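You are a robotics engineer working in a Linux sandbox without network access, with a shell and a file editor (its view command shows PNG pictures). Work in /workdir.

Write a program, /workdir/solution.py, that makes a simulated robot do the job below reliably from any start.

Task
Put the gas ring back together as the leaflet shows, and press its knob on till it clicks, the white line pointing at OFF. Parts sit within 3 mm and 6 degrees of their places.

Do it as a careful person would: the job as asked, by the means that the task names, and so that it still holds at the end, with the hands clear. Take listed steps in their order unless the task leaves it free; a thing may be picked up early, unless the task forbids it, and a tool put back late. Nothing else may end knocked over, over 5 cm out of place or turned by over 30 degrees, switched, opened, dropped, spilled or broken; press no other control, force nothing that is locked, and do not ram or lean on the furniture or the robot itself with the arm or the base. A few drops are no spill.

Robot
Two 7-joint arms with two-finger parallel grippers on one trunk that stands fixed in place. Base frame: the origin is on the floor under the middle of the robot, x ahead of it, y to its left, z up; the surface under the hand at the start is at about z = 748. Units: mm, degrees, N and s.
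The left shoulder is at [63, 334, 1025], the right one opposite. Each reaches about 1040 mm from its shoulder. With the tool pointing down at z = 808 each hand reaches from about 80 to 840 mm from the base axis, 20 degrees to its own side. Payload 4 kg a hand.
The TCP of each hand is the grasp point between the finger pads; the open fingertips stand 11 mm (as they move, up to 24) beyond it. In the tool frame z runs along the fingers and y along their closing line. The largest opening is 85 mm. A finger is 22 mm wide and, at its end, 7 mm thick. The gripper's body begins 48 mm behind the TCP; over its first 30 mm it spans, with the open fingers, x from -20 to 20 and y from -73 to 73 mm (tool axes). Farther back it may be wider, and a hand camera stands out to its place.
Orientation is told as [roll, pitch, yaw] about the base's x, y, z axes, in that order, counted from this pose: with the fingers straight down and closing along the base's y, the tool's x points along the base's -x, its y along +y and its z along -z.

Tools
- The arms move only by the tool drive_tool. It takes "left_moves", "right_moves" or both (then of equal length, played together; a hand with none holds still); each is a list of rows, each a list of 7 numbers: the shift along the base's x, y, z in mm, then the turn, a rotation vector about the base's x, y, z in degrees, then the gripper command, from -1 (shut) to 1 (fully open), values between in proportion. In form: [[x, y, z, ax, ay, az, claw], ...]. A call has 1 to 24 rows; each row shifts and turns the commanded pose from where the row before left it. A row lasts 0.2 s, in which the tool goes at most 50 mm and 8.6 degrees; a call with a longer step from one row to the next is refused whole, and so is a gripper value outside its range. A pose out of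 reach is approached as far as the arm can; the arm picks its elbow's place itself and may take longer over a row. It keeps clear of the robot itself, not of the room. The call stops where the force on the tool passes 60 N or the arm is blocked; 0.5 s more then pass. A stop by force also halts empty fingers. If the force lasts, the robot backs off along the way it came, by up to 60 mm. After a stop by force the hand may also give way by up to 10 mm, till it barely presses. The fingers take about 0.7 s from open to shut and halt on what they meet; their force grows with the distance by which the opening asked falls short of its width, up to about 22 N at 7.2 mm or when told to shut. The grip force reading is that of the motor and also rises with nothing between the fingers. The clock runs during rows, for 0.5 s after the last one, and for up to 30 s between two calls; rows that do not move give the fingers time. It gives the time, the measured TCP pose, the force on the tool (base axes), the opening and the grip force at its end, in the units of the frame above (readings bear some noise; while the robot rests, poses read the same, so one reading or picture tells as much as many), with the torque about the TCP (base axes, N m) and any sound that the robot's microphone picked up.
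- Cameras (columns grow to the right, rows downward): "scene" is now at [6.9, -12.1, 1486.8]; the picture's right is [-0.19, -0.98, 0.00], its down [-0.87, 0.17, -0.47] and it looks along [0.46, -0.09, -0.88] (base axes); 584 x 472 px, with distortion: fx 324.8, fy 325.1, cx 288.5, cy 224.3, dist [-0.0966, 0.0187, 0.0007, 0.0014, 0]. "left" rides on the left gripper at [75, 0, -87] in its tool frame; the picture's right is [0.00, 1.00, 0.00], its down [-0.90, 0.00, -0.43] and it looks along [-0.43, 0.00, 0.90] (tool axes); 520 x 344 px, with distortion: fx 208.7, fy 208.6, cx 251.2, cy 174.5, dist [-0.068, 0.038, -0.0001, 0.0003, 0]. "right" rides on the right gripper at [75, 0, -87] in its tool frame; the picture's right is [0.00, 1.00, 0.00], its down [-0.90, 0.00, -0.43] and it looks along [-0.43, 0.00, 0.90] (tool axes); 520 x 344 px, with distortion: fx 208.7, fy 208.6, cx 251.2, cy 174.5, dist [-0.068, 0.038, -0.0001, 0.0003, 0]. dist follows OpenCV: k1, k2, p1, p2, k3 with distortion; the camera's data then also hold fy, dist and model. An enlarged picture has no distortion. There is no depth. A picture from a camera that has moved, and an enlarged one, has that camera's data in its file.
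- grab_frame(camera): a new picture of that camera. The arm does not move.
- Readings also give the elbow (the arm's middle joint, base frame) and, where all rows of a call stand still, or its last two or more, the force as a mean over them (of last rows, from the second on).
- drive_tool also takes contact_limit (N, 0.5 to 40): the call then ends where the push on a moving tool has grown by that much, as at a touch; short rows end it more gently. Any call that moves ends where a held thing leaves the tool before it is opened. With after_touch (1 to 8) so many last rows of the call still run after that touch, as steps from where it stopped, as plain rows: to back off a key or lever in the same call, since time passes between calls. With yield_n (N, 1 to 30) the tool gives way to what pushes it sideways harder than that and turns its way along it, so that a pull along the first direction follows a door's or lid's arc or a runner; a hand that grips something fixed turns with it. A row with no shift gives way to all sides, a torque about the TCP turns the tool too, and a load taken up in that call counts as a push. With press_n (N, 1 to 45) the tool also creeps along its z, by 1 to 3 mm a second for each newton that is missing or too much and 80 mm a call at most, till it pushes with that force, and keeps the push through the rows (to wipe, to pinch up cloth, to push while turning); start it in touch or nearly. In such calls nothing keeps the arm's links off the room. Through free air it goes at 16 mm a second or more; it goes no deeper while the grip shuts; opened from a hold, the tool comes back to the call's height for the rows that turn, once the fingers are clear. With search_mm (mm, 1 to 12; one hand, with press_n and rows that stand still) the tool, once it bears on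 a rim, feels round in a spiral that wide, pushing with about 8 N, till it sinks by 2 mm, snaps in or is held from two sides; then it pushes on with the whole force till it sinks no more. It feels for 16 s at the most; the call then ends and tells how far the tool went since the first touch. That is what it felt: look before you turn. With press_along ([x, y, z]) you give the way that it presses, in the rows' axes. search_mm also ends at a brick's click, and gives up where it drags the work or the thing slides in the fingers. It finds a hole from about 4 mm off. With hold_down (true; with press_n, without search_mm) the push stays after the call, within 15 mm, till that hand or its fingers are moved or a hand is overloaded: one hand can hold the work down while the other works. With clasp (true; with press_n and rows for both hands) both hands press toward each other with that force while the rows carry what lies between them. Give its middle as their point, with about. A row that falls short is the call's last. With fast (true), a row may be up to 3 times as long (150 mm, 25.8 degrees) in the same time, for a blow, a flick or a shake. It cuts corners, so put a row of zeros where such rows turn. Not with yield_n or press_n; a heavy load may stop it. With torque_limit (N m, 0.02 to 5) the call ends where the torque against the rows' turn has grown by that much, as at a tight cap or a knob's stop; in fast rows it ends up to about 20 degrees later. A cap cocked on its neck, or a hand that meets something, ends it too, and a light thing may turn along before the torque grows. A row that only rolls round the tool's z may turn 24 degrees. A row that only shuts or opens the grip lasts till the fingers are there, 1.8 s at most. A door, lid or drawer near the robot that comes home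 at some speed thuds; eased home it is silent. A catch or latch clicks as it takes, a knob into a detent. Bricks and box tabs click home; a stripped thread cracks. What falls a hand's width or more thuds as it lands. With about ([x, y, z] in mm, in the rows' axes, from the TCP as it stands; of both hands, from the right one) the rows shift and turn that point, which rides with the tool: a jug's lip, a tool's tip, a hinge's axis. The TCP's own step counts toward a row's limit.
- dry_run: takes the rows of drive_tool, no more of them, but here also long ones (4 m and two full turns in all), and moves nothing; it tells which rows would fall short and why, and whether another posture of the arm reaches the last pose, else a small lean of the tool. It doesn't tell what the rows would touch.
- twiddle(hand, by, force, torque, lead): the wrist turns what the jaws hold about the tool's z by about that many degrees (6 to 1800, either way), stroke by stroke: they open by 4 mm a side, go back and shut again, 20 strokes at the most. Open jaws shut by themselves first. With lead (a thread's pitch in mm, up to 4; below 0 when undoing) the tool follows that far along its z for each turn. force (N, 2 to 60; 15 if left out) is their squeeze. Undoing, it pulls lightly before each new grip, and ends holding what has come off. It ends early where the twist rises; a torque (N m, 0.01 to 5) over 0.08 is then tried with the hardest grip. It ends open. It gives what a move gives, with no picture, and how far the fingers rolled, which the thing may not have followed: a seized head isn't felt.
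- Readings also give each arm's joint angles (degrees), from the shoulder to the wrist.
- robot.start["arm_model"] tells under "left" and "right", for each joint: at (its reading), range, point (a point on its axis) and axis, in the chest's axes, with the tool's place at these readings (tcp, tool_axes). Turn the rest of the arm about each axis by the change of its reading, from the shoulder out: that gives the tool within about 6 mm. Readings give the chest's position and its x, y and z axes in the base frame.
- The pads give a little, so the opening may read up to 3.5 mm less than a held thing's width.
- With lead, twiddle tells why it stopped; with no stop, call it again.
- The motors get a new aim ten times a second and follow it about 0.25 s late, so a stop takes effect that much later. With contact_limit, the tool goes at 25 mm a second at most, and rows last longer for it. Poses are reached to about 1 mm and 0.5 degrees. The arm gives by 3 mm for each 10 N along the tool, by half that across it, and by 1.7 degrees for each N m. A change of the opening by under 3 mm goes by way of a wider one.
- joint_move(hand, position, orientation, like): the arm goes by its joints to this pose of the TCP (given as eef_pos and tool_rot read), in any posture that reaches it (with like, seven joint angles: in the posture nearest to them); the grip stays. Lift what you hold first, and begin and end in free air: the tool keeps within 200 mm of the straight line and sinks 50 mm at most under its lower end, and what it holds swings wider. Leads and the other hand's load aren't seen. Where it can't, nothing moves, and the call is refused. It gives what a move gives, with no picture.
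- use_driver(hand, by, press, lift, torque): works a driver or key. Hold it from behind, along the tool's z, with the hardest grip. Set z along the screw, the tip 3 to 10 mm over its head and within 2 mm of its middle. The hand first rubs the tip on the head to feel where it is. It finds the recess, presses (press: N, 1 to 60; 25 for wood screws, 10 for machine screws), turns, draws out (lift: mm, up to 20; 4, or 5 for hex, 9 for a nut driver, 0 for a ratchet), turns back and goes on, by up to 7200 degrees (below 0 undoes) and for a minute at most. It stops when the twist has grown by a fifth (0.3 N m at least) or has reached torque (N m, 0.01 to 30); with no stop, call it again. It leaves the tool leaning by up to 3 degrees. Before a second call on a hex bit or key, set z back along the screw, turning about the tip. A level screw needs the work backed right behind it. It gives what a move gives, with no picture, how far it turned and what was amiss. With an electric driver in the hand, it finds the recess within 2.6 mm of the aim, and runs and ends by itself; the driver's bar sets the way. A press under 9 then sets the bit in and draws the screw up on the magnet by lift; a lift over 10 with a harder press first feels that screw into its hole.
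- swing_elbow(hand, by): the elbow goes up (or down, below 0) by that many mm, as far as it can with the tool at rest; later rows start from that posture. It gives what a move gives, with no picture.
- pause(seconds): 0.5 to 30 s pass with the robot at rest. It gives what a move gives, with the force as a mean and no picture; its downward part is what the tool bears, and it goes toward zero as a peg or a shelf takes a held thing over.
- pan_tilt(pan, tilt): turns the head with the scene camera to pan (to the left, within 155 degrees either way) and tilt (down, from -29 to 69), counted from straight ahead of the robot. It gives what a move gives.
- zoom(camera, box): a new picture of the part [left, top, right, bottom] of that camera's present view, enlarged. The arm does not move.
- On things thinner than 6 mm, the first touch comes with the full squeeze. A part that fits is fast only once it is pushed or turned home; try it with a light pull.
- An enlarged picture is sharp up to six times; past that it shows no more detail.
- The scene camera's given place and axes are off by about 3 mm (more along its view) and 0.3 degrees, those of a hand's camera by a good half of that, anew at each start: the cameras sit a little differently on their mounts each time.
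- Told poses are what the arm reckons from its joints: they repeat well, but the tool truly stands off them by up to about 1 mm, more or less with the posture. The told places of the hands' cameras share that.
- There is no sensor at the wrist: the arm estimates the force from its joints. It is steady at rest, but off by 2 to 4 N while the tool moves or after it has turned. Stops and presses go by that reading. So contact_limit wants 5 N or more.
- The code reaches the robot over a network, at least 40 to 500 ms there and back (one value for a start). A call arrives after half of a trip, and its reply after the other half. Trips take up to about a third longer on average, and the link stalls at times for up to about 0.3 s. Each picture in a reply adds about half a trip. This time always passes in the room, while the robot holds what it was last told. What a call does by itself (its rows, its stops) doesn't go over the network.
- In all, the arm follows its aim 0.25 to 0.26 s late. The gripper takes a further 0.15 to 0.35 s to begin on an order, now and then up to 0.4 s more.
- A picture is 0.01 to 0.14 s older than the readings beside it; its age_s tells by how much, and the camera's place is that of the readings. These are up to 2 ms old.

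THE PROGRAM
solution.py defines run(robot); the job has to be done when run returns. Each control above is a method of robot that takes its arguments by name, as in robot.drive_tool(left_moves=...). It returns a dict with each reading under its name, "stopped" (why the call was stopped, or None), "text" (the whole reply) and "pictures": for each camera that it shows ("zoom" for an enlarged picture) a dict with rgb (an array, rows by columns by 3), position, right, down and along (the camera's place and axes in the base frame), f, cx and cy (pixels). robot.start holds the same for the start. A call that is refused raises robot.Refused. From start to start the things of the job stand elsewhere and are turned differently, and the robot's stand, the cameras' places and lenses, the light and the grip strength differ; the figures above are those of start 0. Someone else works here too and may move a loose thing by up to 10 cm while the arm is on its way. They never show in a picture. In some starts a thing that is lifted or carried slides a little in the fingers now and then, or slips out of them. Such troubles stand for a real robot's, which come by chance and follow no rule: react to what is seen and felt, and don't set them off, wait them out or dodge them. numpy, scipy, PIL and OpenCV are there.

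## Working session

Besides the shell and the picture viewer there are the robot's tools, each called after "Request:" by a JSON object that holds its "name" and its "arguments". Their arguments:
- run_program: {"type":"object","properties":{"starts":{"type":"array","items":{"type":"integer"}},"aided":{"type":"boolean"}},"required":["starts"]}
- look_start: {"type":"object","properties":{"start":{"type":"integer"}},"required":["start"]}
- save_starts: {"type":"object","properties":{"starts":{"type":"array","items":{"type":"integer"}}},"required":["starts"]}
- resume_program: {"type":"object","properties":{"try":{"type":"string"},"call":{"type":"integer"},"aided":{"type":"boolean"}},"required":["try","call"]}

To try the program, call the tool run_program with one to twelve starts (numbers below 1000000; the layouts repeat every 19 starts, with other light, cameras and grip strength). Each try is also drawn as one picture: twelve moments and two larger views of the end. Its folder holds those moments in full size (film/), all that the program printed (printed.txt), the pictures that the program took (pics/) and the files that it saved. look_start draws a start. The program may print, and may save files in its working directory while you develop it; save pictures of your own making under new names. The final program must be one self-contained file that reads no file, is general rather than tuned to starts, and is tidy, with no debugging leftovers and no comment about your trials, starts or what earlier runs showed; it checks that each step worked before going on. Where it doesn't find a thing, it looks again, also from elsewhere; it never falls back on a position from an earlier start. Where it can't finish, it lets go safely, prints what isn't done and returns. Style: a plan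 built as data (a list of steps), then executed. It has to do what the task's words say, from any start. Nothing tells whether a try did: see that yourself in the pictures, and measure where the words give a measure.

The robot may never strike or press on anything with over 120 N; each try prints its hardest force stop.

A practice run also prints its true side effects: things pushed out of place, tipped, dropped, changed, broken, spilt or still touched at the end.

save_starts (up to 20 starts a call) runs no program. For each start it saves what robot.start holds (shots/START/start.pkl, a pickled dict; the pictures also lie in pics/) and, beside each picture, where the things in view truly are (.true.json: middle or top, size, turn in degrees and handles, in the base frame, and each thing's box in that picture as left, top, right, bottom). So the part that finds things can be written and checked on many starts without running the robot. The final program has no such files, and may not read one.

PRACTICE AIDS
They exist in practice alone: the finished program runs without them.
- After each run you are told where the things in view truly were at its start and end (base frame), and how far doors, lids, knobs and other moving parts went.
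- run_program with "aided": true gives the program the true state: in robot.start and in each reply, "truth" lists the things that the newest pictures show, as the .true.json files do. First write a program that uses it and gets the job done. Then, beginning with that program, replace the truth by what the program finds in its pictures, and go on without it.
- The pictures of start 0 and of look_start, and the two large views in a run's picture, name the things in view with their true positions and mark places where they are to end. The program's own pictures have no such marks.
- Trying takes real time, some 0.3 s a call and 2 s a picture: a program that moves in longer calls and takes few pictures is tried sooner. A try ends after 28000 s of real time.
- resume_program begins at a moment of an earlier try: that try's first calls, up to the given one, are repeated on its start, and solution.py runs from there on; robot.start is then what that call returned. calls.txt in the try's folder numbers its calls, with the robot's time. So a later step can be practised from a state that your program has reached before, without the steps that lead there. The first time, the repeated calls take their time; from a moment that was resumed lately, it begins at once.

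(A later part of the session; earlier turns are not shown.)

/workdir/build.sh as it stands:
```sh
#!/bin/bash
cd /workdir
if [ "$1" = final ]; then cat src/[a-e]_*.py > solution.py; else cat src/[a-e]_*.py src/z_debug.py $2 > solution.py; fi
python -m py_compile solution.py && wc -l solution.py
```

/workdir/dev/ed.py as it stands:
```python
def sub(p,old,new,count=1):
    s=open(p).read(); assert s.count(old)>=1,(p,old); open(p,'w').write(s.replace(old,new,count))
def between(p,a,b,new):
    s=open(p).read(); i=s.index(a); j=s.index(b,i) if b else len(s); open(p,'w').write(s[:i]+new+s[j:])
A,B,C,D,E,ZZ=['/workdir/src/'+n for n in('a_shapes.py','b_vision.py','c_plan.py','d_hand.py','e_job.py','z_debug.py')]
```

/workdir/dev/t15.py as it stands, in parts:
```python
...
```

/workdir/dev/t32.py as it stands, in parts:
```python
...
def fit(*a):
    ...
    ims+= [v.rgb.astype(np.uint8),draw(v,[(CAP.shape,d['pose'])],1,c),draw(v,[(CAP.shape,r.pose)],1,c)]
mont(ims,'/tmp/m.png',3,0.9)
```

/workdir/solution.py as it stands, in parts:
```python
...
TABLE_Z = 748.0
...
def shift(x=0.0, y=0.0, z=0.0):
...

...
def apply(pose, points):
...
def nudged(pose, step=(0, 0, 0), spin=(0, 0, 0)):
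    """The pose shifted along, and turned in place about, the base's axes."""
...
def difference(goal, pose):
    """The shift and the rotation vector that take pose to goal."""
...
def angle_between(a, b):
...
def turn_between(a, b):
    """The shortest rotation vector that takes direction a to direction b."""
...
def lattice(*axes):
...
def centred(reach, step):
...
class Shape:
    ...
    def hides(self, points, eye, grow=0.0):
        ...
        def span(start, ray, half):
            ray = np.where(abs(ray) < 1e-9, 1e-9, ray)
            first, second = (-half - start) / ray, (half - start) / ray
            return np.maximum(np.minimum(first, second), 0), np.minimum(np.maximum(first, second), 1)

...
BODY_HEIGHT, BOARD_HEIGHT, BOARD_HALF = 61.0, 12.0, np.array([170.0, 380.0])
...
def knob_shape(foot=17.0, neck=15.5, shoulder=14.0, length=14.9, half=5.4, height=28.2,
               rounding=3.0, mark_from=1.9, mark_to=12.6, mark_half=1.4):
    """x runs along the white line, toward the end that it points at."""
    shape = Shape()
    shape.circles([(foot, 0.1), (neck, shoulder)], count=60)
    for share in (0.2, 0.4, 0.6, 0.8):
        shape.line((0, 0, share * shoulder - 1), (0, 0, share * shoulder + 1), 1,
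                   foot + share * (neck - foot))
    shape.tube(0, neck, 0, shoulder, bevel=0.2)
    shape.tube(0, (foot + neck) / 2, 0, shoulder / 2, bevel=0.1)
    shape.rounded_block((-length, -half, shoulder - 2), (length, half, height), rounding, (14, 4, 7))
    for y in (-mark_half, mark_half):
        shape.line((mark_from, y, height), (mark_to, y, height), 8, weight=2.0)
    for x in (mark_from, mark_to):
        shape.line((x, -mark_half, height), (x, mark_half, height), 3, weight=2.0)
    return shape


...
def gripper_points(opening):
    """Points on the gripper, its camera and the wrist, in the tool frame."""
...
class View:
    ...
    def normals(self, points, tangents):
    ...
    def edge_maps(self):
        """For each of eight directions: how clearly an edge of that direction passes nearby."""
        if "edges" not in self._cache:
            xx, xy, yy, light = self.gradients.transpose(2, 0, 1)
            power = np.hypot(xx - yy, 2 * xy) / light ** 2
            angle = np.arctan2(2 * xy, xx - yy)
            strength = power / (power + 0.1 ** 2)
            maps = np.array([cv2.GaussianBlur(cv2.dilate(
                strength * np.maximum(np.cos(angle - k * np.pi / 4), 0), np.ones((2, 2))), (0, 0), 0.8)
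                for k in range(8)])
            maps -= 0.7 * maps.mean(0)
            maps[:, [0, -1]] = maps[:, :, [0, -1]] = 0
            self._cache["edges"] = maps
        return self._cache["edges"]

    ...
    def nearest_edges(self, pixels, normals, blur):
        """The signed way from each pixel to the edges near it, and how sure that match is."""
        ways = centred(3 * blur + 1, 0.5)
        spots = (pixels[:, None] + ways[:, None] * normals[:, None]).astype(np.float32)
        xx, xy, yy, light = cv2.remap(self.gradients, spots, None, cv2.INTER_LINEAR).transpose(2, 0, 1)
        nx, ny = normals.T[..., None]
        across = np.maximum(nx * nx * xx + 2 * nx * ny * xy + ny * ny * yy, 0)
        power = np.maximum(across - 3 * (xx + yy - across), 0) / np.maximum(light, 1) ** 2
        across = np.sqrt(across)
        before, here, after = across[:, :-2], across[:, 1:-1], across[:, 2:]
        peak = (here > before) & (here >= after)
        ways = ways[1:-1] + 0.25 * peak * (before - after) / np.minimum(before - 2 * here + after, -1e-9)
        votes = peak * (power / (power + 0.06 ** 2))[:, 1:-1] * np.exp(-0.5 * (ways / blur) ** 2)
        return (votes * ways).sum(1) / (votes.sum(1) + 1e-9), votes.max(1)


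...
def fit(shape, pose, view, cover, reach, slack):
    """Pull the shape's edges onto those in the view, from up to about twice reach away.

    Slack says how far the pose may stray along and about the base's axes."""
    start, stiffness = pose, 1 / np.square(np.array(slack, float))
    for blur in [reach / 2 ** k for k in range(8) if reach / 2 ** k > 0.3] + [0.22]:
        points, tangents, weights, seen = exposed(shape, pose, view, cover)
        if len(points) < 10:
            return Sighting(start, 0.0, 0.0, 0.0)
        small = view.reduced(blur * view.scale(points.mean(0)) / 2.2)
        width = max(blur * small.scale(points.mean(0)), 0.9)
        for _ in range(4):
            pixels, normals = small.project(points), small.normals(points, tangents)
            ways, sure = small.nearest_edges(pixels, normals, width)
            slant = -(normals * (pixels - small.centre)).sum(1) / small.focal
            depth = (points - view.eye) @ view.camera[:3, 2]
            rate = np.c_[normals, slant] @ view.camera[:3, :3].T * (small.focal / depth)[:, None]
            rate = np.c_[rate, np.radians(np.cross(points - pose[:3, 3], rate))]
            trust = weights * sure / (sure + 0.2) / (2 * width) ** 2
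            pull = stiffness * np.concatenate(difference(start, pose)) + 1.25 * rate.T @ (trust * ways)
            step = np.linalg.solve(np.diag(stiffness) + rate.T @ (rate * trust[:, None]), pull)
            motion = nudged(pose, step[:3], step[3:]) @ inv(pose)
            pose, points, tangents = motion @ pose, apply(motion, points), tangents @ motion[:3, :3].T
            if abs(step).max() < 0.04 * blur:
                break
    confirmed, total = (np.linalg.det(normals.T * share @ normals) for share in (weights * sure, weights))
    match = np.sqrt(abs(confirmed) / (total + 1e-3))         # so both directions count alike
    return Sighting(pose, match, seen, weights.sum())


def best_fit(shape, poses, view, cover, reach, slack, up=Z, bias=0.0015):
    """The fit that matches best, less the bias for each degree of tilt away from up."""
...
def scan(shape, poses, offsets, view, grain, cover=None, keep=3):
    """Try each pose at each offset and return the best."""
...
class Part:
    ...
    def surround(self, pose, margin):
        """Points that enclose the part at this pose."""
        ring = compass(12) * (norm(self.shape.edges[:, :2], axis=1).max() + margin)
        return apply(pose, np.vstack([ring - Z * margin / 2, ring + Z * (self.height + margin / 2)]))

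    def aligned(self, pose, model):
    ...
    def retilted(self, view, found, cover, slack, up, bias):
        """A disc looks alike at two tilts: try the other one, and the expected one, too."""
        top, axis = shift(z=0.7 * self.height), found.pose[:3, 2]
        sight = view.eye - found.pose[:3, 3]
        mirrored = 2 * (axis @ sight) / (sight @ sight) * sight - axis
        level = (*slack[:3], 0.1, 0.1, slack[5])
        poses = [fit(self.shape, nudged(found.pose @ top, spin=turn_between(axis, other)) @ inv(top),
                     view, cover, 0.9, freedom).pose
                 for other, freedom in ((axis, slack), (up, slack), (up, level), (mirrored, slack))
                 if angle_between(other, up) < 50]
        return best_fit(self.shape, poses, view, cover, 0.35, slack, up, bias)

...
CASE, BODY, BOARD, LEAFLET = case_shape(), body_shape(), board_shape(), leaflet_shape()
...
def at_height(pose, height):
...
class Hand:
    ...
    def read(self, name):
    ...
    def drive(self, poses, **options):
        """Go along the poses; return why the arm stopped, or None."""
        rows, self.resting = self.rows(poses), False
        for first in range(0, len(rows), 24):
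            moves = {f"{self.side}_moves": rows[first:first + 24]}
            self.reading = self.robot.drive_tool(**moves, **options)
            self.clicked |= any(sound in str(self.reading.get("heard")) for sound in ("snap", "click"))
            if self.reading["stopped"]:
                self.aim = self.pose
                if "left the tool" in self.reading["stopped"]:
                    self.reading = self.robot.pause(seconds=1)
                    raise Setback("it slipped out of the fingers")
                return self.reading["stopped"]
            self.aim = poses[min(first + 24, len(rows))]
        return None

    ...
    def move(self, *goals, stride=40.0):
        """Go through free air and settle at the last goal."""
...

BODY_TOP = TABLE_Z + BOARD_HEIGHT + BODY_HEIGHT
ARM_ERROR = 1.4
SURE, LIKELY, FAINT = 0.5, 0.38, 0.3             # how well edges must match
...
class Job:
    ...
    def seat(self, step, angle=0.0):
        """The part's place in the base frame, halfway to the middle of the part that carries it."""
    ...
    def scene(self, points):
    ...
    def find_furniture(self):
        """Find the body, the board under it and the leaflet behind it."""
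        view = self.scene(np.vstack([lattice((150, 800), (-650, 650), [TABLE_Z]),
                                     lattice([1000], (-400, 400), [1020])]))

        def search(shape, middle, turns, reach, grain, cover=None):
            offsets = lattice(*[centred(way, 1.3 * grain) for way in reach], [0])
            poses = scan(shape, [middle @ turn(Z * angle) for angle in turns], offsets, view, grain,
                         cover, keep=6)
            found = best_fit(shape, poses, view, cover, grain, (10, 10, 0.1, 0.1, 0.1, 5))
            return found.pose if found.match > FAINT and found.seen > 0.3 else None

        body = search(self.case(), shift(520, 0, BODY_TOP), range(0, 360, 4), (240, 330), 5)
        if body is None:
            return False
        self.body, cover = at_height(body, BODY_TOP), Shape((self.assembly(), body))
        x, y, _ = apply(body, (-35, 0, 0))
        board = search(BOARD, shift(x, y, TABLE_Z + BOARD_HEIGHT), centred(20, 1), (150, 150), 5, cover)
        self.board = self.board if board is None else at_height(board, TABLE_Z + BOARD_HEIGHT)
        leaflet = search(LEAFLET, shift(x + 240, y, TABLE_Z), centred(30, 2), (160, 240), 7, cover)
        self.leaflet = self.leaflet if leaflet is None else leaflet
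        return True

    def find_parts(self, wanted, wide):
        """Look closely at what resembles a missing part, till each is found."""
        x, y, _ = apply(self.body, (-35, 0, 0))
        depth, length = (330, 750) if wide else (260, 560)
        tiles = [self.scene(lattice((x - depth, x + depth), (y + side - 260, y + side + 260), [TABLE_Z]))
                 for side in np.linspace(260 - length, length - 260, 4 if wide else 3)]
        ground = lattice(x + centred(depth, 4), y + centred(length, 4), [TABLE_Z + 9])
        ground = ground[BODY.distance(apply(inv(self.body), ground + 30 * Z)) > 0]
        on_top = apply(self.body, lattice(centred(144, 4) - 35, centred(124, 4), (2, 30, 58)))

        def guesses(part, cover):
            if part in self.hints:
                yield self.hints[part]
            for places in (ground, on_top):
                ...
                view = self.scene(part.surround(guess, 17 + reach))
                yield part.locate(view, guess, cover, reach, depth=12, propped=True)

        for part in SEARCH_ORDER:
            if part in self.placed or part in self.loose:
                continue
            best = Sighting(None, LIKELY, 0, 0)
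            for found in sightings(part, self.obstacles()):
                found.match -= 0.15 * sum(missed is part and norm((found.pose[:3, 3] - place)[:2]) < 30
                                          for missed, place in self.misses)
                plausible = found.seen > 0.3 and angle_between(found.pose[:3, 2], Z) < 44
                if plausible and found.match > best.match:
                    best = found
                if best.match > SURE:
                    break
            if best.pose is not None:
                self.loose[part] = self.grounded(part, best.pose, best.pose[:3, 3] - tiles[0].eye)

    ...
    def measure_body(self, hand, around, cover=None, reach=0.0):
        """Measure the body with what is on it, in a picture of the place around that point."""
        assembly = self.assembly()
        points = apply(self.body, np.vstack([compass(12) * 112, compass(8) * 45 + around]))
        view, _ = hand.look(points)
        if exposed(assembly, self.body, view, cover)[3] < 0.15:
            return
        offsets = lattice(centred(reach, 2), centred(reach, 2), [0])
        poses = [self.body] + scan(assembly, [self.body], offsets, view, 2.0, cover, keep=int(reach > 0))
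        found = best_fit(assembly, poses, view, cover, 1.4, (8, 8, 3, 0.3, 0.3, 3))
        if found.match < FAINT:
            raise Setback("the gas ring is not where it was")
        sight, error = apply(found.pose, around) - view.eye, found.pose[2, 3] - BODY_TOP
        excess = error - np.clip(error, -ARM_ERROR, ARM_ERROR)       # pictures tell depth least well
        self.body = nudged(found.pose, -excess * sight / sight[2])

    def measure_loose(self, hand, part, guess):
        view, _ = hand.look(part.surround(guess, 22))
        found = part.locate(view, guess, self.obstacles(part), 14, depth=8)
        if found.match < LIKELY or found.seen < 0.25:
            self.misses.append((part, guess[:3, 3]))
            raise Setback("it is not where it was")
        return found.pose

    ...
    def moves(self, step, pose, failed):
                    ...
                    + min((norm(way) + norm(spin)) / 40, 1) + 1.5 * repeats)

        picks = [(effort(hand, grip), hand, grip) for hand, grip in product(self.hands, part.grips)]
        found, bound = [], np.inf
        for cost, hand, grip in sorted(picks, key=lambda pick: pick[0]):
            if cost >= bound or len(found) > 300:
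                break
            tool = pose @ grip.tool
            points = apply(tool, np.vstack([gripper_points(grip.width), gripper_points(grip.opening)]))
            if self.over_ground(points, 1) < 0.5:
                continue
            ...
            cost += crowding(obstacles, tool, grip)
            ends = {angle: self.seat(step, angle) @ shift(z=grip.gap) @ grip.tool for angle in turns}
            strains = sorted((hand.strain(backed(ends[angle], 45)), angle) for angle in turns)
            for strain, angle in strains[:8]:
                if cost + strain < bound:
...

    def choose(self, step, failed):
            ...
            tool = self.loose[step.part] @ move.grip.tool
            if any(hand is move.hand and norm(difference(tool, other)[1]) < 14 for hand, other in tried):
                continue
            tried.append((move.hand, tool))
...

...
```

```bash
cd /workdir && cp solution.py /tmp/before.py && python - <<'E'
exec(open('/workdir/dev/ed.py').read())
sub(A,'''            return np.maximum(np.minimum(first, second), 0), np.minimum(np.maximum(first, second), 1)''',
'''            return (np.maximum(np.minimum(first, second), 0),
                    np.minimum(np.maximum(first, second), 1))''')
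sub(A,'''(length, half, height), rounding, (14, 4, 7))''','''(length, half, height), rounding,
                        (14, 4, 7))''')
sub(B,'''            maps = np.array([cv2.GaussianBlur(cv2.dilate(
                strength * np.maximum(np.cos(angle - k * np.pi / 4), 0), np.ones((2, 2))), (0, 0), 0.8)
                for k in range(8)])''','''            maps = [strength * np.maximum(np.cos(angle - k * np.pi / 4), 0) for k in range(8)]
            maps = np.array([cv2.GaussianBlur(cv2.dilate(image, np.ones((2, 2))), (0, 0), 0.8)
                             for image in maps])''')
sub(B,'''        xx, xy, yy, light = cv2.remap(self.gradients, spots, None, cv2.INTER_LINEAR).transpose(2, 0, 1)''',
'''        samples = cv2.remap(self.gradients, spots, None, cv2.INTER_LINEAR)
        xx, xy, yy, light = samples.transpose(2, 0, 1)''')
sub(B,'''        ways = ways[1:-1] + 0.25 * peak * (before - after) / np.minimum(before - 2 * here + after, -1e-9)''',
'''        bend = np.minimum(before - 2 * here + after, -1e-9)
        ways = ways[1:-1] + 0.25 * peak * (before - after) / bend''')
sub(B,'''            pull = stiffness * np.concatenate(difference(start, pose)) + 1.25 * rate.T @ (trust * ways)''',
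'''            pull = (stiffness * np.concatenate(difference(start, pose))
                    + 1.25 * rate.T @ (trust * ways))''')
sub(B,'''            pose, points, tangents = motion @ pose, apply(motion, points), tangents @ motion[:3, :3].T''',
'''            pose, points = motion @ pose, apply(motion, points)
            tangents = tangents @ motion[:3, :3].T''')
sub(B,'''    confirmed, total = (np.linalg.det(normals.T * share @ normals) for share in (weights * sure, weights))''',
'''    confirmed, total = (np.linalg.det(normals.T * share @ normals)
                        for share in (weights * sure, weights))''')
sub(C,'''        return apply(pose, np.vstack([ring - Z * margin / 2, ring + Z * (self.height + margin / 2)]))''',
'''        return apply(pose, np.vstack([ring - Z * margin / 2,
                                      ring + Z * (self.height + margin / 2)]))''')
sub(C,'''        poses = [fit(self.shape, nudged(found.pose @ top, spin=turn_between(axis, other)) @ inv(top),
                     view, cover, 0.9, freedom).pose
                 for other, freedom in ((axis, slack), (up, slack), (up, level), (mirrored, slack))
                 if angle_between(other, up) < 50]
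''','''        poses = []
        for other, freedom in ((axis, slack), (up, slack), (up, level), (mirrored, slack)):
            if angle_between(other, up) < 50:
                pose = nudged(found.pose @ top, spin=turn_between(axis, other)) @ inv(top)
                poses.append(fit(self.shape, pose, view, cover, 0.9, freedom).pose)
''')
sub(D,'''            self.clicked |= any(sound in str(self.reading.get("heard")) for sound in ("snap", "click"))''',
'''            heard = str(self.reading.get("heard"))
            self.clicked |= "snap" in heard or "click" in heard''')
sub(E,'''        board = search(BOARD, shift(x, y, TABLE_Z + BOARD_HEIGHT), centred(20, 1), (150, 150), 5, cover)
        self.board = self.board if board is None else at_height(board, TABLE_Z + BOARD_HEIGHT)''',
'''        board = search(BOARD, shift(x, y, BOARD_TOP), centred(20, 1), (150, 150), 5, cover)
        self.board = self.board if board is None else at_height(board, BOARD_TOP)''')
sub(E,'''BODY_TOP = TABLE_Z + BOARD_HEIGHT + BODY_HEIGHT
''','''BOARD_TOP = TABLE_Z + BOARD_HEIGHT
BODY_TOP = BOARD_TOP + BODY_HEIGHT
''')
sub(E,'''        tiles = [self.scene(lattice((x - depth, x + depth), (y + side - 260, y + side + 260), [TABLE_Z]))
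                 for side in np.linspace(260 - length, length - 260, 4 if wide else 3)]''',
'''        tiles = [self.scene(lattice((x - depth, x + depth), (side - 260, side + 260), [TABLE_Z]))
                 for side in y + np.linspace(260 - length, length - 260, 4 if wide else 3)]''')
sub(E,'''                found.match -= 0.15 * sum(missed is part and norm((found.pose[:3, 3] - place)[:2]) < 30
''','''                found.match -= 0.15 * sum(missed is part and norm(found.pose[:2, 3] - place) < 30
''')
sub(E,'''self.misses.append((part, guess[:3, 3]))''','''self.misses.append((part, guess[:2, 3]))''')
sub(E,'''        poses = [self.body] + scan(assembly, [self.body], offsets, view, 2.0, cover, keep=int(reach > 0))
        found = best_fit(assembly, poses, view, cover, 1.4, (8, 8, 3, 0.3, 0.3, 3))''',
'''        shifted = scan(assembly, [self.body], offsets, view, 2.0, cover) if reach else []
        found = best_fit(assembly, [self.body] + shifted, view, cover, 1.4, (8, 8, 3, 0.3, 0.3, 3))''')
sub(E,'''ARM_ERROR)       # pictures tell depth least well''','''ARM_ERROR)    # pictures tell depth least well''')
sub(E,'''            points = apply(tool, np.vstack([gripper_points(grip.width), gripper_points(grip.opening)]))''',
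'''            points = apply(tool, np.vstack([gripper_points(grip.width),
                                            gripper_points(grip.opening)]))''')
sub(E,'''            ends = {angle: self.seat(step, angle) @ shift(z=grip.gap) @ grip.tool for angle in turns}''',
'''            ends = {angle: self.seat(step, angle) @ shift(z=grip.gap) @ grip.tool
                    for angle in turns}''')
sub(E,'''            if any(hand is move.hand and norm(difference(tool, other)[1]) < 14 for hand, other in tried):''',
'''            if any(hand is move.hand and norm(difference(tool, other)[1]) < 14
                   for hand, other in tried):''')
E
./build.sh final; awk 'length>100{print FILENAME":"FNR": "$0}' solution.py; python dev/t32.py | grep -v '^  '; grep -n '^# ---' -B3 solution.py | cut -c1-60; cp solution.py dev/final_030.py; rm -rf dev/src_030; cp -r src dev/src_030
```

```text
1585 solution.py
61 0.86 0.87 [431.43 270.39 758.95] [431.37 270.39 758.88] [430.93 270.33 757.13]
62 0.87 0.87 [431.58 270.37 758.88] [431.58 270.34 758.91] [431.37 270.39 758.88]
20-X, Y, Z = np.eye(3)
21-
22-
23:# -------------------------------------------------------
--
86-    return np.arange(-count, count + 1) * float(step)
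87-
88-
89:# -------------------------------------------------------
--
444-                      *[compass(12) * 48 + (0, 0, z) for
445-
446-
447:# ------------------------------------------------------
--
665-    return robot.zoom(camera=name, box=box)["pictures"][
666-
667-
668:# ------------------------------------------------------
--
845-]
846-
847-
848:# ------------------------------------------------------
--
1051-            self.mount = inv(found.pose) @ view.camera
1052-
1053-
1054:# -----------------------------------------------------
```

Request:
{"name": "run_program", "arguments": {"starts": [90,91,92,93,94,95,96,97,98,99,100,101]}}

```text
start 90: the program ran to its end; ended at 313 s after 270 calls; force stops 0; side effects: none; picture: runs/030_start90/film.png
truly, at the start (base frame, mm): gas ring body middle [438.0, 7.0, 807.0], turned -89.0 degrees; drip dish middle [513.0, -228.0, 767.0], turned -89.0 degrees; burner head middle [406.0, -396.0, 766.0], turned 89.0 degrees; flame crown middle [286.0, -385.0, 765.0], turned 78.0 degrees; burner cap middle [440.0, 179.0, 766.0], turned 85.0 degrees; pan support middle [493.0, 353.0, 785.0], turned 103.0 degrees; coffee pot trivet middle [343.0, -202.0, 766.0], turned -89.0 degrees; gas knob middle [320.0, 269.0, 774.0], turned -102.0 degrees; beech pastry board middle [436.0, 7.0, 754.0], turned -89.0 degrees; gas ring leaflet middle [772.0, -5.0, 881.0], turned -81.0 degrees
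truly, at the end (base frame, mm): gas ring body middle [438.0, 7.0, 807.0], turned -89.0 degrees; drip dish middle [464.0, 7.0, 828.0], turned -59.0 degrees; burner head middle [465.0, -1.0, 840.0], turned -89.0 degrees; flame crown middle [465.0, 8.0, 853.0], turned -130.0 degrees; burner cap middle [465.0, 8.0, 862.0], turned 85.0 degrees; pan support middle [465.0, 7.0, 852.0], turned 91.0 degrees; coffee pot trivet middle [464.0, 7.0, 881.0], turned 0.0 degrees; gas knob middle [318.0, 5.0, 837.0], turned -89.0 degrees
trivet: it is not where it was
The gas ring is put together.

start 91: the program ran to its end; ended at 363 s after 238 calls; force stops 0; side effects: none; picture: runs/030_start91/film.png
truly, at the start (base frame, mm): gas ring body middle [447.0, -98.0, 807.0], turned -91.0 degrees; drip dish middle [516.0, -334.0, 767.0], turned -91.0 degrees; burner head middle [437.0, -494.0, 767.0], turned 91.0 degrees; flame crown middle [282.0, -474.0, 766.0], turned 161.0 degrees; burner cap middle [325.0, 301.0, 761.0], turned -57.0 degrees; pan support middle [501.0, 161.0, 791.0], turned -91.0 degrees; coffee pot trivet middle [336.0, -366.0, 766.0], turned 101.0 degrees; gas knob middle [265.0, 193.0, 768.0], turned -159.0 degrees; gas ring leaflet middle [757.0, -99.0, 881.0], turned -90.0 degrees; beech pastry board middle [445.0, -98.0, 754.0], turned -91.0 degrees
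truly, at the end (base frame, mm): gas ring body middle [447.0, -98.0, 807.0], turned -91.0 degrees; drip dish middle [474.0, -98.0, 828.0], turned -63.0 degrees; burner head middle [474.0, -106.0, 840.0], turned -91.0 degrees; flame crown middle [474.0, -98.0, 853.0], turned 26.0 degrees; burner cap middle [474.0, -98.0, 862.0], turned -165.0 degrees; pan support middle [474.0, -98.0, 852.0], turned 179.0 degrees; coffee pot trivet middle [474.0, -98.0, 881.0], turned 89.0 degrees; gas knob middle [327.0, -96.0, 837.0], turned -90.0 degrees; linen box middle [525.0, 852.0, 770.0], turned -90.0 degrees
The gas ring is put together.

start 92: the program ran to its end; ended at 366 s after 273 calls; force stops 0; side effects: none; picture: runs/030_start92/film.png
truly, at the start (base frame, mm): gas ring body middle [548.0, 11.0, 807.0], turned -92.0 degrees; drip dish middle [619.0, -243.0, 767.0], turned -148.0 degrees; burner head middle [534.0, -407.0, 759.0], turned -66.0 degrees; flame crown middle [439.0, -374.0, 766.0], turned -119.0 degrees; burner cap middle [415.0, 203.0, 766.0], turned -172.0 degrees; pan support middle [577.0, 378.0, 785.0], turned 106.0 degrees; coffee pot trivet middle [414.0, -216.0, 766.0], turned -129.0 degrees; gas knob middle [409.0, 389.0, 774.0], turned -34.0 degrees; beech pastry board middle [546.0, 11.0, 754.0], turned -92.0 degrees
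truly, at the end (base frame, mm): gas ring body middle [548.0, 11.0, 807.0], turned -92.0 degrees; drip dish middle [575.0, 11.0, 828.0], turned -136.0 degrees; burner head middle [576.0, 1.0, 840.0], turned -93.0 degrees; flame crown middle [576.0, 9.0, 853.0], turned 32.0 degrees; burner cap middle [576.0, 9.0, 862.0], turned -173.0 degrees; pan support middle [576.0, 10.0, 852.0], turned 88.0 degrees; coffee pot trivet middle [576.0, 10.0, 881.0], turned 178.0 degrees; gas knob middle [428.0, 15.0, 837.0], turned -92.0 degrees
pan support: it slipped out of the fingers
The gas ring is put together.

start 93: the program ran to its end; ended at 499 s after 304 calls; force stops 0; side effects: none; picture: runs/030_start93/film.png
truly, at the start (base frame, mm): gas ring body middle [554.0, 66.0, 807.0], turned -89.0 degrees; drip dish middle [631.0, -168.0, 767.0], turned -89.0 degrees; burner head middle [585.0, -319.0, 770.0], turned 108.0 degrees; flame crown middle [505.0, -346.0, 756.0], turned -4.0 degrees; burner cap middle [421.0, 269.0, 766.0], turned 104.0 degrees; pan support middle [600.0, 326.0, 791.0], turned -89.0 degrees; coffee pot trivet middle [462.0, -209.0, 766.0], turned 114.0 degrees; gas knob middle [382.0, 350.0, 774.0], turned -81.0 degrees; beech pastry board middle [552.0, 66.0, 754.0], turned -89.0 degrees
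truly, at the end (base frame, mm): gas ring body middle [554.0, 66.0, 807.0], turned -89.0 degrees; drip dish middle [581.0, 66.0, 828.0], turned -59.0 degrees; burner head middle [581.0, 59.0, 840.0], turned -89.0 degrees; flame crown middle [581.0, 67.0, 853.0], turned 139.0 degrees; burner cap middle [582.0, 67.0, 862.0], turned 90.0 degrees; pan support middle [581.0, 67.0, 852.0], turned -89.0 degrees; coffee pot trivet middle [581.0, 68.0, 881.0], turned 91.0 degrees; gas knob middle [434.0, 64.0, 837.0], turned -89.0 degrees
burner cap: it slipped out of the fingers
pan support: it slipped out of the fingers
pan support: it is not where it was
The gas ring is put together.

start 94: the program ran to its end; ended at 248 s after 235 calls; force stops 0; side effects: none; picture: runs/030_start94/film.png
truly, at the start (base frame, mm): gas ring body middle [540.0, 92.0, 807.0], turned -89.0 degrees; drip dish middle [617.0, -142.0, 767.0], turned -89.0 degrees; burner head middle [523.0, -302.0, 768.0], turned -110.0 degrees; flame crown middle [374.0, -280.0, 766.0], turned -88.0 degrees; burner cap middle [392.0, 277.0, 766.0], turned 127.0 degrees; pan support middle [575.0, 354.0, 791.0], turned -171.0 degrees; coffee pot trivet middle [461.0, -105.0, 766.0], turned 86.0 degrees; gas knob middle [387.0, 363.0, 774.0], turned -21.0 degrees; beech pastry board middle [538.0, 92.0, 754.0], turned -89.0 degrees
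truly, at the end (base frame, mm): gas ring body middle [540.0, 92.0, 807.0], turned -89.0 degrees; drip dish middle [568.0, 92.0, 828.0], turned -59.0 degrees; burner head middle [567.0, 85.0, 840.0], turned -89.0 degrees; flame crown middle [567.0, 94.0, 853.0], turned -59.0 degrees; burner cap middle [568.0, 94.0, 862.0], turned 112.0 degrees; pan support middle [567.0, 92.0, 852.0], turned -179.0 degrees; coffee pot trivet middle [568.0, 93.0, 881.0], turned 91.0 degrees; gas knob middle [420.0, 90.0, 837.0], turned -89.0 degrees
The gas ring is put together.

start 95: the program ran to its end; ended at 272 s after 226 calls; force stops 0; side effects: none; picture: runs/030_start95/film.png
truly, at the start (base frame, mm): gas ring body middle [399.0, -120.0, 807.0], turned -88.0 degrees; drip dish middle [534.0, -428.0, 767.0], turned -176.0 degrees; burner head middle [385.0, -508.0, 768.0], turned -19.0 degrees; flame crown middle [237.0, -493.0, 766.0], turned -134.0 degrees; burner cap middle [224.0, 102.0, 765.0], turned -104.0 degrees; pan support middle [409.0, 231.0, 791.0], turned -30.0 degrees; coffee pot trivet middle [308.0, -330.0, 766.0], turned -88.0 degrees; gas knob middle [228.0, 189.0, 774.0], turned -139.0 degrees; gas ring leaflet middle [707.0, -104.0, 881.0], turned -93.0 degrees; beech pastry board middle [397.0, -120.0, 754.0], turned -88.0 degrees
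truly, at the end (base frame, mm): gas ring body middle [399.0, -120.0, 807.0], turned -88.0 degrees; drip dish middle [426.0, -118.0, 828.0], turned -131.0 degrees; burner head middle [426.0, -127.0, 840.0], turned -89.0 degrees; flame crown middle [426.0, -118.0, 853.0], turned -161.0 degrees; burner cap middle [425.0, -119.0, 862.0], turned -72.0 degrees; pan support middle [427.0, -118.0, 852.0], turned -89.0 degrees; coffee pot trivet middle [426.0, -119.0, 881.0], turned 2.0 degrees; gas knob middle [279.0, -123.0, 837.0], turned -88.0 degrees; linen box middle [475.0, 852.0, 770.0], turned -90.0 degrees
The gas ring is put together.

start 96: the program ran to its end; ended at 297 s after 230 calls; force stops 0; side effects: none; picture: runs/030_start96/film.png
truly, at the start (base frame, mm): gas ring body middle [501.0, -101.0, 807.0], turned -91.0 degrees; drip dish middle [570.0, -337.0, 767.0], turned -91.0 degrees; burner head middle [495.0, -473.0, 771.0], turned -85.0 degrees; flame crown middle [342.0, -425.0, 768.0], turned 45.0 degrees; burner cap middle [392.0, 81.0, 765.0], turned 65.0 degrees; pan support middle [555.0, 158.0, 791.0], turned -91.0 degrees; coffee pot trivet middle [401.0, -308.0, 766.0], turned -91.0 degrees; gas knob middle [377.0, 184.0, 774.0], turned 45.0 degrees; beech pastry board middle [499.0, -101.0, 754.0], turned -91.0 degrees; gas ring leaflet middle [806.0, -10.0, 881.0], turned -88.0 degrees
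truly, at the end (base frame, mm): gas ring body middle [501.0, -101.0, 807.0], turned -91.0 degrees; drip dish middle [528.0, -102.0, 828.0], turned -63.0 degrees; burner head middle [528.0, -110.0, 840.0], turned -91.0 degrees; flame crown middle [528.0, -103.0, 853.0], turned 89.0 degrees; burner cap middle [528.0, -103.0, 862.0], turned 34.0 degrees; pan support middle [528.0, -101.0, 852.0], turned -91.0 degrees; coffee pot trivet middle [527.0, -102.0, 881.0], turned -91.0 degrees; gas knob middle [381.0, -100.0, 837.0], turned -91.0 degrees; linen box middle [575.0, 852.0, 770.0], turned -90.0 degrees
The gas ring is put together.

start 97: the program ran to its end; ended at 326 s after 262 calls; force stops 0; side effects: none; picture: runs/030_start97/film.png
truly, at the start (base frame, mm): gas ring body middle [496.0, 59.0, 807.0], turned -89.0 degrees; drip dish middle [573.0, -175.0, 767.0], turned -89.0 degrees; burner head middle [453.0, -328.0, 769.0], turned -177.0 degrees; flame crown middle [365.0, -299.0, 768.0], turned 8.0 degrees; burner cap middle [334.0, 416.0, 766.0], turned -180.0 degrees; pan support middle [546.0, 357.0, 791.0], turned 170.0 degrees; coffee pot trivet middle [402.0, -150.0, 766.0], turned -89.0 degrees; gas knob middle [381.0, 338.0, 774.0], turned 117.0 degrees; beech pastry board middle [494.0, 59.0, 754.0], turned -89.0 degrees
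truly, at the end (base frame, mm): gas ring body middle [496.0, 59.0, 807.0], turned -89.0 degrees; drip dish middle [524.0, 60.0, 828.0], turned -59.0 degrees; burner head middle [522.0, 52.0, 840.0], turned -89.0 degrees; flame crown middle [523.0, 61.0, 853.0], turned 55.0 degrees; burner cap middle [523.0, 60.0, 862.0], turned 121.0 degrees; pan support middle [523.0, 60.0, 852.0], turned -179.0 degrees; coffee pot trivet middle [522.0, 60.0, 881.0], turned 1.0 degrees; gas knob middle [376.0, 57.0, 837.0], turned -89.0 degrees
The gas ring is put together.

start 98: the program ran to its end; ended at 326 s after 236 calls; force stops 0; side effects: none; picture: runs/030_start98/film.png
truly, at the start (base frame, mm): gas ring body middle [531.0, 72.0, 807.0], turned -91.0 degrees; drip dish middle [602.0, -164.0, 767.0], turned -91.0 degrees; burner head middle [496.0, -340.0, 759.0], turned 130.0 degrees; flame crown middle [361.0, -283.0, 768.0], turned -162.0 degrees; burner cap middle [419.0, 250.0, 765.0], turned 25.0 degrees; pan support middle [584.0, 331.0, 791.0], turned -91.0 degrees; coffee pot trivet middle [432.0, -135.0, 766.0], turned -91.0 degrees; gas knob middle [413.0, 397.0, 774.0], turned -14.0 degrees; beech pastry board middle [529.0, 72.0, 754.0], turned -91.0 degrees
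truly, at the end (base frame, mm): gas ring body middle [531.0, 72.0, 807.0], turned -91.0 degrees; drip dish middle [558.0, 72.0, 828.0], turned -62.0 degrees; burner head middle [558.0, 63.0, 840.0], turned -91.0 degrees; flame crown middle [558.0, 72.0, 853.0], turned -87.0 degrees; burner cap middle [558.0, 71.0, 862.0], turned 55.0 degrees; pan support middle [558.0, 72.0, 852.0], turned -90.0 degrees; coffee pot trivet middle [559.0, 73.0, 881.0], turned -91.0 degrees; gas knob middle [411.0, 73.0, 837.0], turned -90.0 degrees
The gas ring is put together.

start 99: the program ran to its end; ended at 311 s after 259 calls; force stops 0; side effects: none; picture: runs/030_start99/film.png
truly, at the start (base frame, mm): gas ring body middle [518.0, -41.0, 807.0], turned 87.0 degrees; drip dish middle [621.0, -387.0, 767.0], turned 76.0 degrees; burner head middle [426.0, -374.0, 771.0], turned 101.0 degrees; flame crown middle [406.0, -479.0, 756.0], turned -106.0 degrees; burner cap middle [434.0, 174.0, 766.0], turned 83.0 degrees; pan support middle [614.0, 297.0, 785.0], turned -99.0 degrees; coffee pot trivet middle [444.0, -264.0, 766.0], turned -91.0 degrees; gas knob middle [434.0, 317.0, 774.0], turned -70.0 degrees; beech pastry board middle [542.0, -57.0, 754.0], turned -91.0 degrees; gas ring leaflet middle [885.0, -36.0, 881.0], turned -102.0 degrees
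truly, at the end (base frame, mm): gas ring body middle [518.0, -41.0, 807.0], turned 87.0 degrees; drip dish middle [491.0, -40.0, 828.0], turned 113.0 degrees; burner head middle [491.0, -32.0, 840.0], turned 87.0 degrees; flame crown middle [491.0, -40.0, 853.0], turned -14.0 degrees; burner cap middle [491.0, -40.0, 862.0], turned 64.0 degrees; pan support middle [491.0, -40.0, 852.0], turned -93.0 degrees; coffee pot trivet middle [492.0, -40.0, 881.0], turned -93.0 degrees; gas knob middle [638.0, -48.0, 837.0], turned 87.0 degrees
pan support: it slipped out of the fingers
The gas ring is put together.

start 100: the program ran to its end; ended at 286 s after 245 calls; force stops 0; side effects: none; picture: runs/030_start100/film.png
truly, at the start (base frame, mm): gas ring body middle [481.0, 122.0, 807.0], turned -90.0 degrees; drip dish middle [572.0, -133.0, 767.0], turned -16.0 degrees; burner head middle [394.0, -192.0, 771.0], turned -94.0 degrees; flame crown middle [346.0, -286.0, 756.0], turned 121.0 degrees; burner cap middle [361.0, 353.0, 766.0], turned -81.0 degrees; pan support middle [532.0, 382.0, 791.0], turned -90.0 degrees; coffee pot trivet middle [384.0, -86.0, 766.0], turned -90.0 degrees; gas knob middle [359.0, 450.0, 774.0], turned 54.0 degrees; beech pastry board middle [479.0, 122.0, 754.0], turned -90.0 degrees
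truly, at the end (base frame, mm): gas ring body middle [481.0, 122.0, 807.0], turned -90.0 degrees; drip dish middle [509.0, 122.0, 828.0], turned 13.0 degrees; burner head middle [509.0, 114.0, 840.0], turned -91.0 degrees; burner cap middle [509.0, 122.0, 862.0], turned -104.0 degrees; pan support middle [508.0, 122.0, 852.0], turned -90.0 degrees; coffee pot trivet middle [509.0, 123.0, 881.0], turned -90.0 degrees; gas knob middle [361.0, 123.0, 837.0], turned -90.0 degrees
knob: it is not between the fingers as it should be
The gas ring is put together.

start 101: the program ran to its end; ended at 392 s after 287 calls; force stops 0; side effects: none; picture: runs/030_start101/film.png
truly, at the start (base frame, mm): gas ring body middle [479.0, 137.0, 807.0], turned -90.0 degrees; drip dish middle [552.0, -98.0, 767.0], turned -90.0 degrees; burner head middle [450.0, -281.0, 759.0], turned 157.0 degrees; flame crown middle [347.0, -267.0, 763.0], turned 111.0 degrees; burner cap middle [322.0, 311.0, 766.0], turned 163.0 degrees; pan support middle [552.0, 471.0, 785.0], turned -173.0 degrees; coffee pot trivet middle [382.0, -71.0, 766.0], turned -90.0 degrees; gas knob middle [382.0, 508.0, 774.0], turned -72.0 degrees; beech pastry board middle [477.0, 137.0, 754.0], turned -90.0 degrees
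truly, at the end (base frame, mm): gas ring body middle [479.0, 137.0, 807.0], turned -90.0 degrees; drip dish middle [505.0, 136.0, 828.0], turned -79.0 degrees; burner head middle [506.0, 129.0, 840.0], turned -90.0 degrees; flame crown middle [506.0, 138.0, 853.0], turned 95.0 degrees; burner cap middle [507.0, 138.0, 862.0], turned 101.0 degrees; pan support middle [506.0, 137.0, 852.0], turned -180.0 degrees; coffee pot trivet middle [507.0, 137.0, 881.0], turned 0.0 degrees; gas knob middle [359.0, 137.0, 837.0], turned -90.0 degrees
burner head: it slipped out of the fingers
knob: it slipped out of the fingers
The gas ring is put together.
```

```bash
cd /workdir && cmp solution.py runs/030_start90/solution.py && cat > dev/check.py <<'E'
import numpy as np
# body x y yaw | dish | head x y yaw | crown | cap | support x y yaw | trivet x y yaw | knob x y yaw
R={90:(438,7,-89, 464,7, 465,-1,-89, 465,8, 465,8, 465,7,91, 464,7,0, 318,5,-89),
91:(447,-98,-91, 474,-98, 474,-106,-91, 474,-98, 474,-98, 474,-98,179, 474,-98,89, 327,-96,-90),
92:(548,11,-92, 575,11, 576,1,-93, 576,9, 576,9, 576,10,88, 576,10,178, 428,15,-92),
93:(554,66,-89, 581,66, 581,59,-89, 581,67, 582,67, 581,67,-89, 581,68,91, 434,64,-89),
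94:(540,92,-89, 568,92, 567,85,-89, 567,94, 568,94, 567,92,-179, 568,93,91, 420,90,-89),
95:(399,-120,-88, 426,-118, 426,-127,-89, 426,-118, 425,-119, 427,-118,-89, 426,-119,2, 279,-123,-88),
96:(501,-101,-91, 528,-102, 528,-110,-91, 528,-103, 528,-103, 528,-101,-91, 527,-102,-91, 381,-100,-91),
97:(496,59,-89, 524,60, 522,52,-89, 523,61, 523,60, 523,60,-179, 522,60,1, 376,57,-89),
98:(531,72,-91, 558,72, 558,63,-91, 558,72, 558,71, 558,72,-90, 559,73,-91, 411,73,-90),
99:(518,-41,87, 491,-40, 491,-32,87, 491,-40, 491,-40, 491,-40,-93, 492,-40,-93, 638,-48,87),
100:(481,122,-90, 509,122, 509,114,-91, np.nan,np.nan, 509,122, 508,122,-90, 509,123,-90, 361,123,-90),
101:(479,137,-90, 505,136, 506,129,-90, 506,138, 507,138, 506,137,-180, 507,137,0, 359,137,-90)}
w=lambda a,p:abs((a+p/2)%p-p/2)
for s,r in R.items():
    a=np.radians(r[2]+90); ex=np.array([np.cos(a),np.sin(a)]); ey=np.array([-ex[1],ex[0]]); hub=r[:2]+27*ex
    d=lambda i,p:np.linalg.norm(r[i:i+2]-p)
    print(s,np.round([d(3,hub),d(5,hub-8.3*ey),d(8,hub),d(10,hub),d(12,hub),d(15,hub),d(18,hub-147.2*ex)],1),w(r[7]-r[2],360),w(r[14]-r[2],90),w(r[17]-r[2],90),w(r[20]-r[2],360))
E
python dev/check.py; python - <<'E'
import glob,cv2,numpy as np
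ims=[]
for s in range(90,102):
    fs=sorted(glob.glob(f'/workdir/runs/030_start{s}/pics/*zoom*.png'))
    im=cv2.imread(fs[-1]); k=min(350/im.shape[1],290/im.shape[0]); im=cv2.resize(im,None,fx=k,fy=k); im=np.pad(im,((0,292-im.shape[0]),(0,352-im.shape[1]),(0,0))); cv2.putText(im,str(s),(5,18),0,.6,(0,0,255),2); ims.append(im)
cv2.imwrite('/tmp/m.png',np.vstack([np.hstack(ims[i:i+4]) for i in (0,4,8)]))
ims=[]
for s in range(90,102):
    fs=sorted(glob.glob(f'/workdir/runs/030_start{s}/pics/*zoom*.png'))
    im=cv2.imread(fs[-8]); k=min(350/im.shape[1],290/im.shape[0]); im=cv2.resize(im,None,fx=k,fy=k); im=np.pad(im,((0,292-im.shape[0]),(0,352-im.shape[1]),(0,0))); cv2.putText(im,str(s),(5,18),0,.6,(0,0,255),2); ims.append(im)
cv2.imwrite('/tmp/m2.png',np.vstack([np.hstack(ims[i:i+4]) for i in (0,4,8)]))
E
ls runs/030_start100/pics | grep -c zoom; tail -70 runs/030_start100/calls.txt | tr '\n' ';'
```

```text
90 [1.1 0.2 0.5 0.5 0.5 1.1 0.2] 0.0 0.0 1.0 0.0
91 [0.5 0.8 0.5 0.5 0.5 0.5 0.2] 0.0 0.0 0.0 1.0
92 [0.9 1.5 1.5 1.5 1.  1.  0.2] 1.0 0.0 0.0 0.0
93 [0.5 0.8 0.5 1.1 0.5 1.5 0.2] 0.0 0.0 0.0 0.0
94 [1.1 0.8 1.5 1.8 0.5 1.1 0.2] 0.0 0.0 0.0 0.0
95 [1.1 0.4 1.1 1.  1.5 0.1 1.2] 1.0 1.0 0.0 0.0
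96 [0.5 0.3 1.5 1.5 0.5 1.1 1.1] 0.0 0.0 0.0 0.0
97 [1.1 1.4 1.5 0.5 0.5 1.1 0.2] 0.0 0.0 0.0 0.0
98 [0.5 0.3 0.5 0.5 0.5 1.8 1.1] 0.0 1.0 0.0 1.0
99 [0.4 0.8 0.4 0.4 0.4 1.  0.7] 0.0 0.0 0.0 0.0
100 [1.  1.  nan 1.  0.  1.4 1. ] 1.0 0.0 0.0 0.0
101 [1.4 0.3 1.  1.4 0.  1.  0.2] 0.0 0.0 0.0 0.0
236
176 201.6 s zoom;177 202.5 s drive_tool;178 202.5 s zoom;179 203.0 s zoom;180 205.7 s drive_tool;181 205.7 s zoom;182 206.3 s zoom;183 207.2 s drive_tool;184 208.3 s drive_tool;185 209.9 s drive_tool;186 211.1 s drive_tool;187 211.2 s zoom;188 211.7 s zoom;189 212.0 s dry_run;190 217.8 s drive_tool;191 221.0 s drive_tool;192 221.1 s zoom;193 224.7 s drive_tool;194 224.8 s zoom;195 229.4 s drive_tool;196 229.5 s zoom;197 230.6 s drive_tool;198 232.2 s drive_tool;199 233.3 s drive_tool;200 233.4 s dry_run;201 238.0 s drive_tool;202 239.1 s pan_tilt;203 239.2 s grab_frame;204 239.3 s zoom;205 240.6 s zoom;206 240.7 s zoom;207 240.8 s zoom;208 241.0 s zoom;209 243.8 s zoom;210 246.3 s dry_run;211 251.1 s drive_tool;212 251.2 s zoom;213 254.3 s drive_tool;214 254.4 s zoom;215 258.6 s drive_tool;216 258.7 s zoom;217 259.6 s drive_tool;218 260.8 s drive_tool;219 262.0 s drive_tool;220 267.4 s drive_tool;221 268.6 s drive_tool;222 268.7 s zoom;223 269.0 s zoom;224 270.2 s drive_tool;225 270.3 s zoom;226 270.6 s zoom;227 273.0 s drive_tool;228 276.0 s drive_tool;229 277.2 s drive_tool;230 278.8 s drive_tool;231 279.9 s drive_tool;232 280.0 s zoom;233 280.3 s zoom;234 280.5 s dry_run;235 284.1 s drive_tool;236 285.1 s pan_tilt;237 285.2 s grab_frame;238 285.3 s zoom;239 285.5 s zoom;240 285.7 s zoom;241 285.8 s zoom;242 286.0 s zoom;243 286.1 s zoom;244 286.3 s zoom;245 286.4 s zoom;
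```

View /tmp/m2.png

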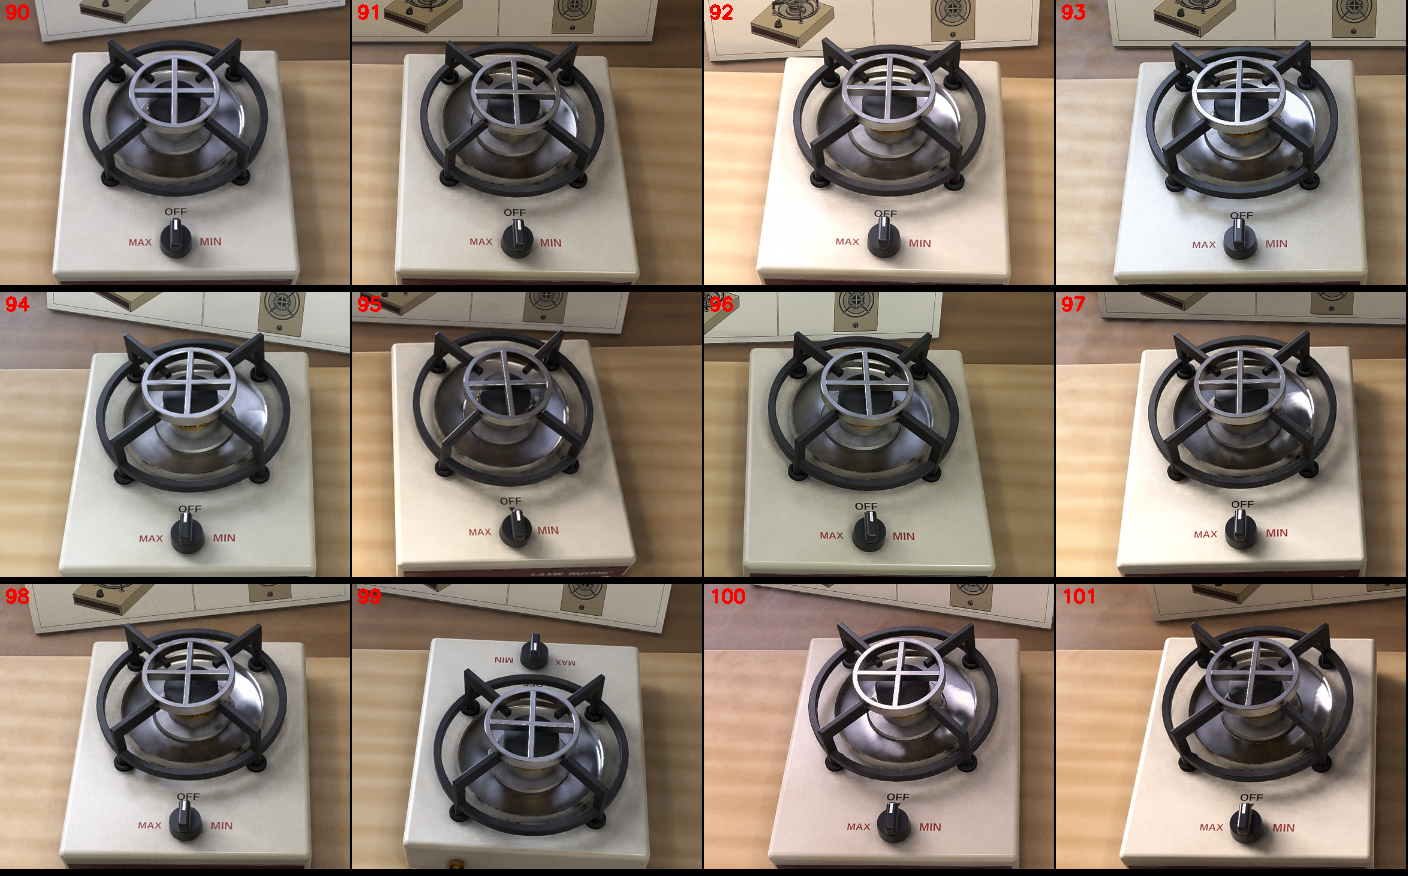

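```bash
cd /workdir && ls runs/030_start100/pics | grep png | tail -32 | tr '\n' ' '; python - <<'E'
import glob,cv2,numpy as np
calls=[l.split() for l in open('/workdir/runs/030_start100/calls.txt')]
zs=[int(c[0]) for c in calls if c[-1]=='zoom']; fs=sorted(glob.glob('/workdir/runs/030_start100/pics/*zoom*.png')); print(len(zs),len(fs))
ims=[]
for n in (192,194,196,212,214,216):
    im=cv2.imread(fs[zs.index(n)]); k=min(460/im.shape[1],330/im.shape[0]); im=cv2.resize(im,None,fx=k,fy=k); im=np.pad(im,((0,332-im.shape[0]),(0,462-im.shape[1]),(0,0))); cv2.putText(im,str(n),(5,18),0,.6,(0,0,255),2); ims.append(im)
cv2.imwrite('/tmp/m.png',np.vstack([np.hstack(ims[i:i+3]) for i in (0,3)]))
E
```

```text
206_zoom.png 207_zoom.png 212_zoom.png 213_zoom.png 218_zoom.png 220_zoom.png 223_zoom.png 230_scene.png 231_zoom.png 232_zoom.png 233_zoom.png 234_zoom.png 235_zoom.png 236_zoom.png 239_zoom.png 242_zoom.png 244_zoom.png 251_zoom.png 252_zoom.png 254_zoom.png 255_zoom.png 261_zoom.png 262_zoom.png 267_scene.png 268_zoom.png 269_zoom.png 270_zoom.png 271_zoom.png 272_zoom.png 273_zoom.png 274_zoom.png 275_zoom.png 118 118
```

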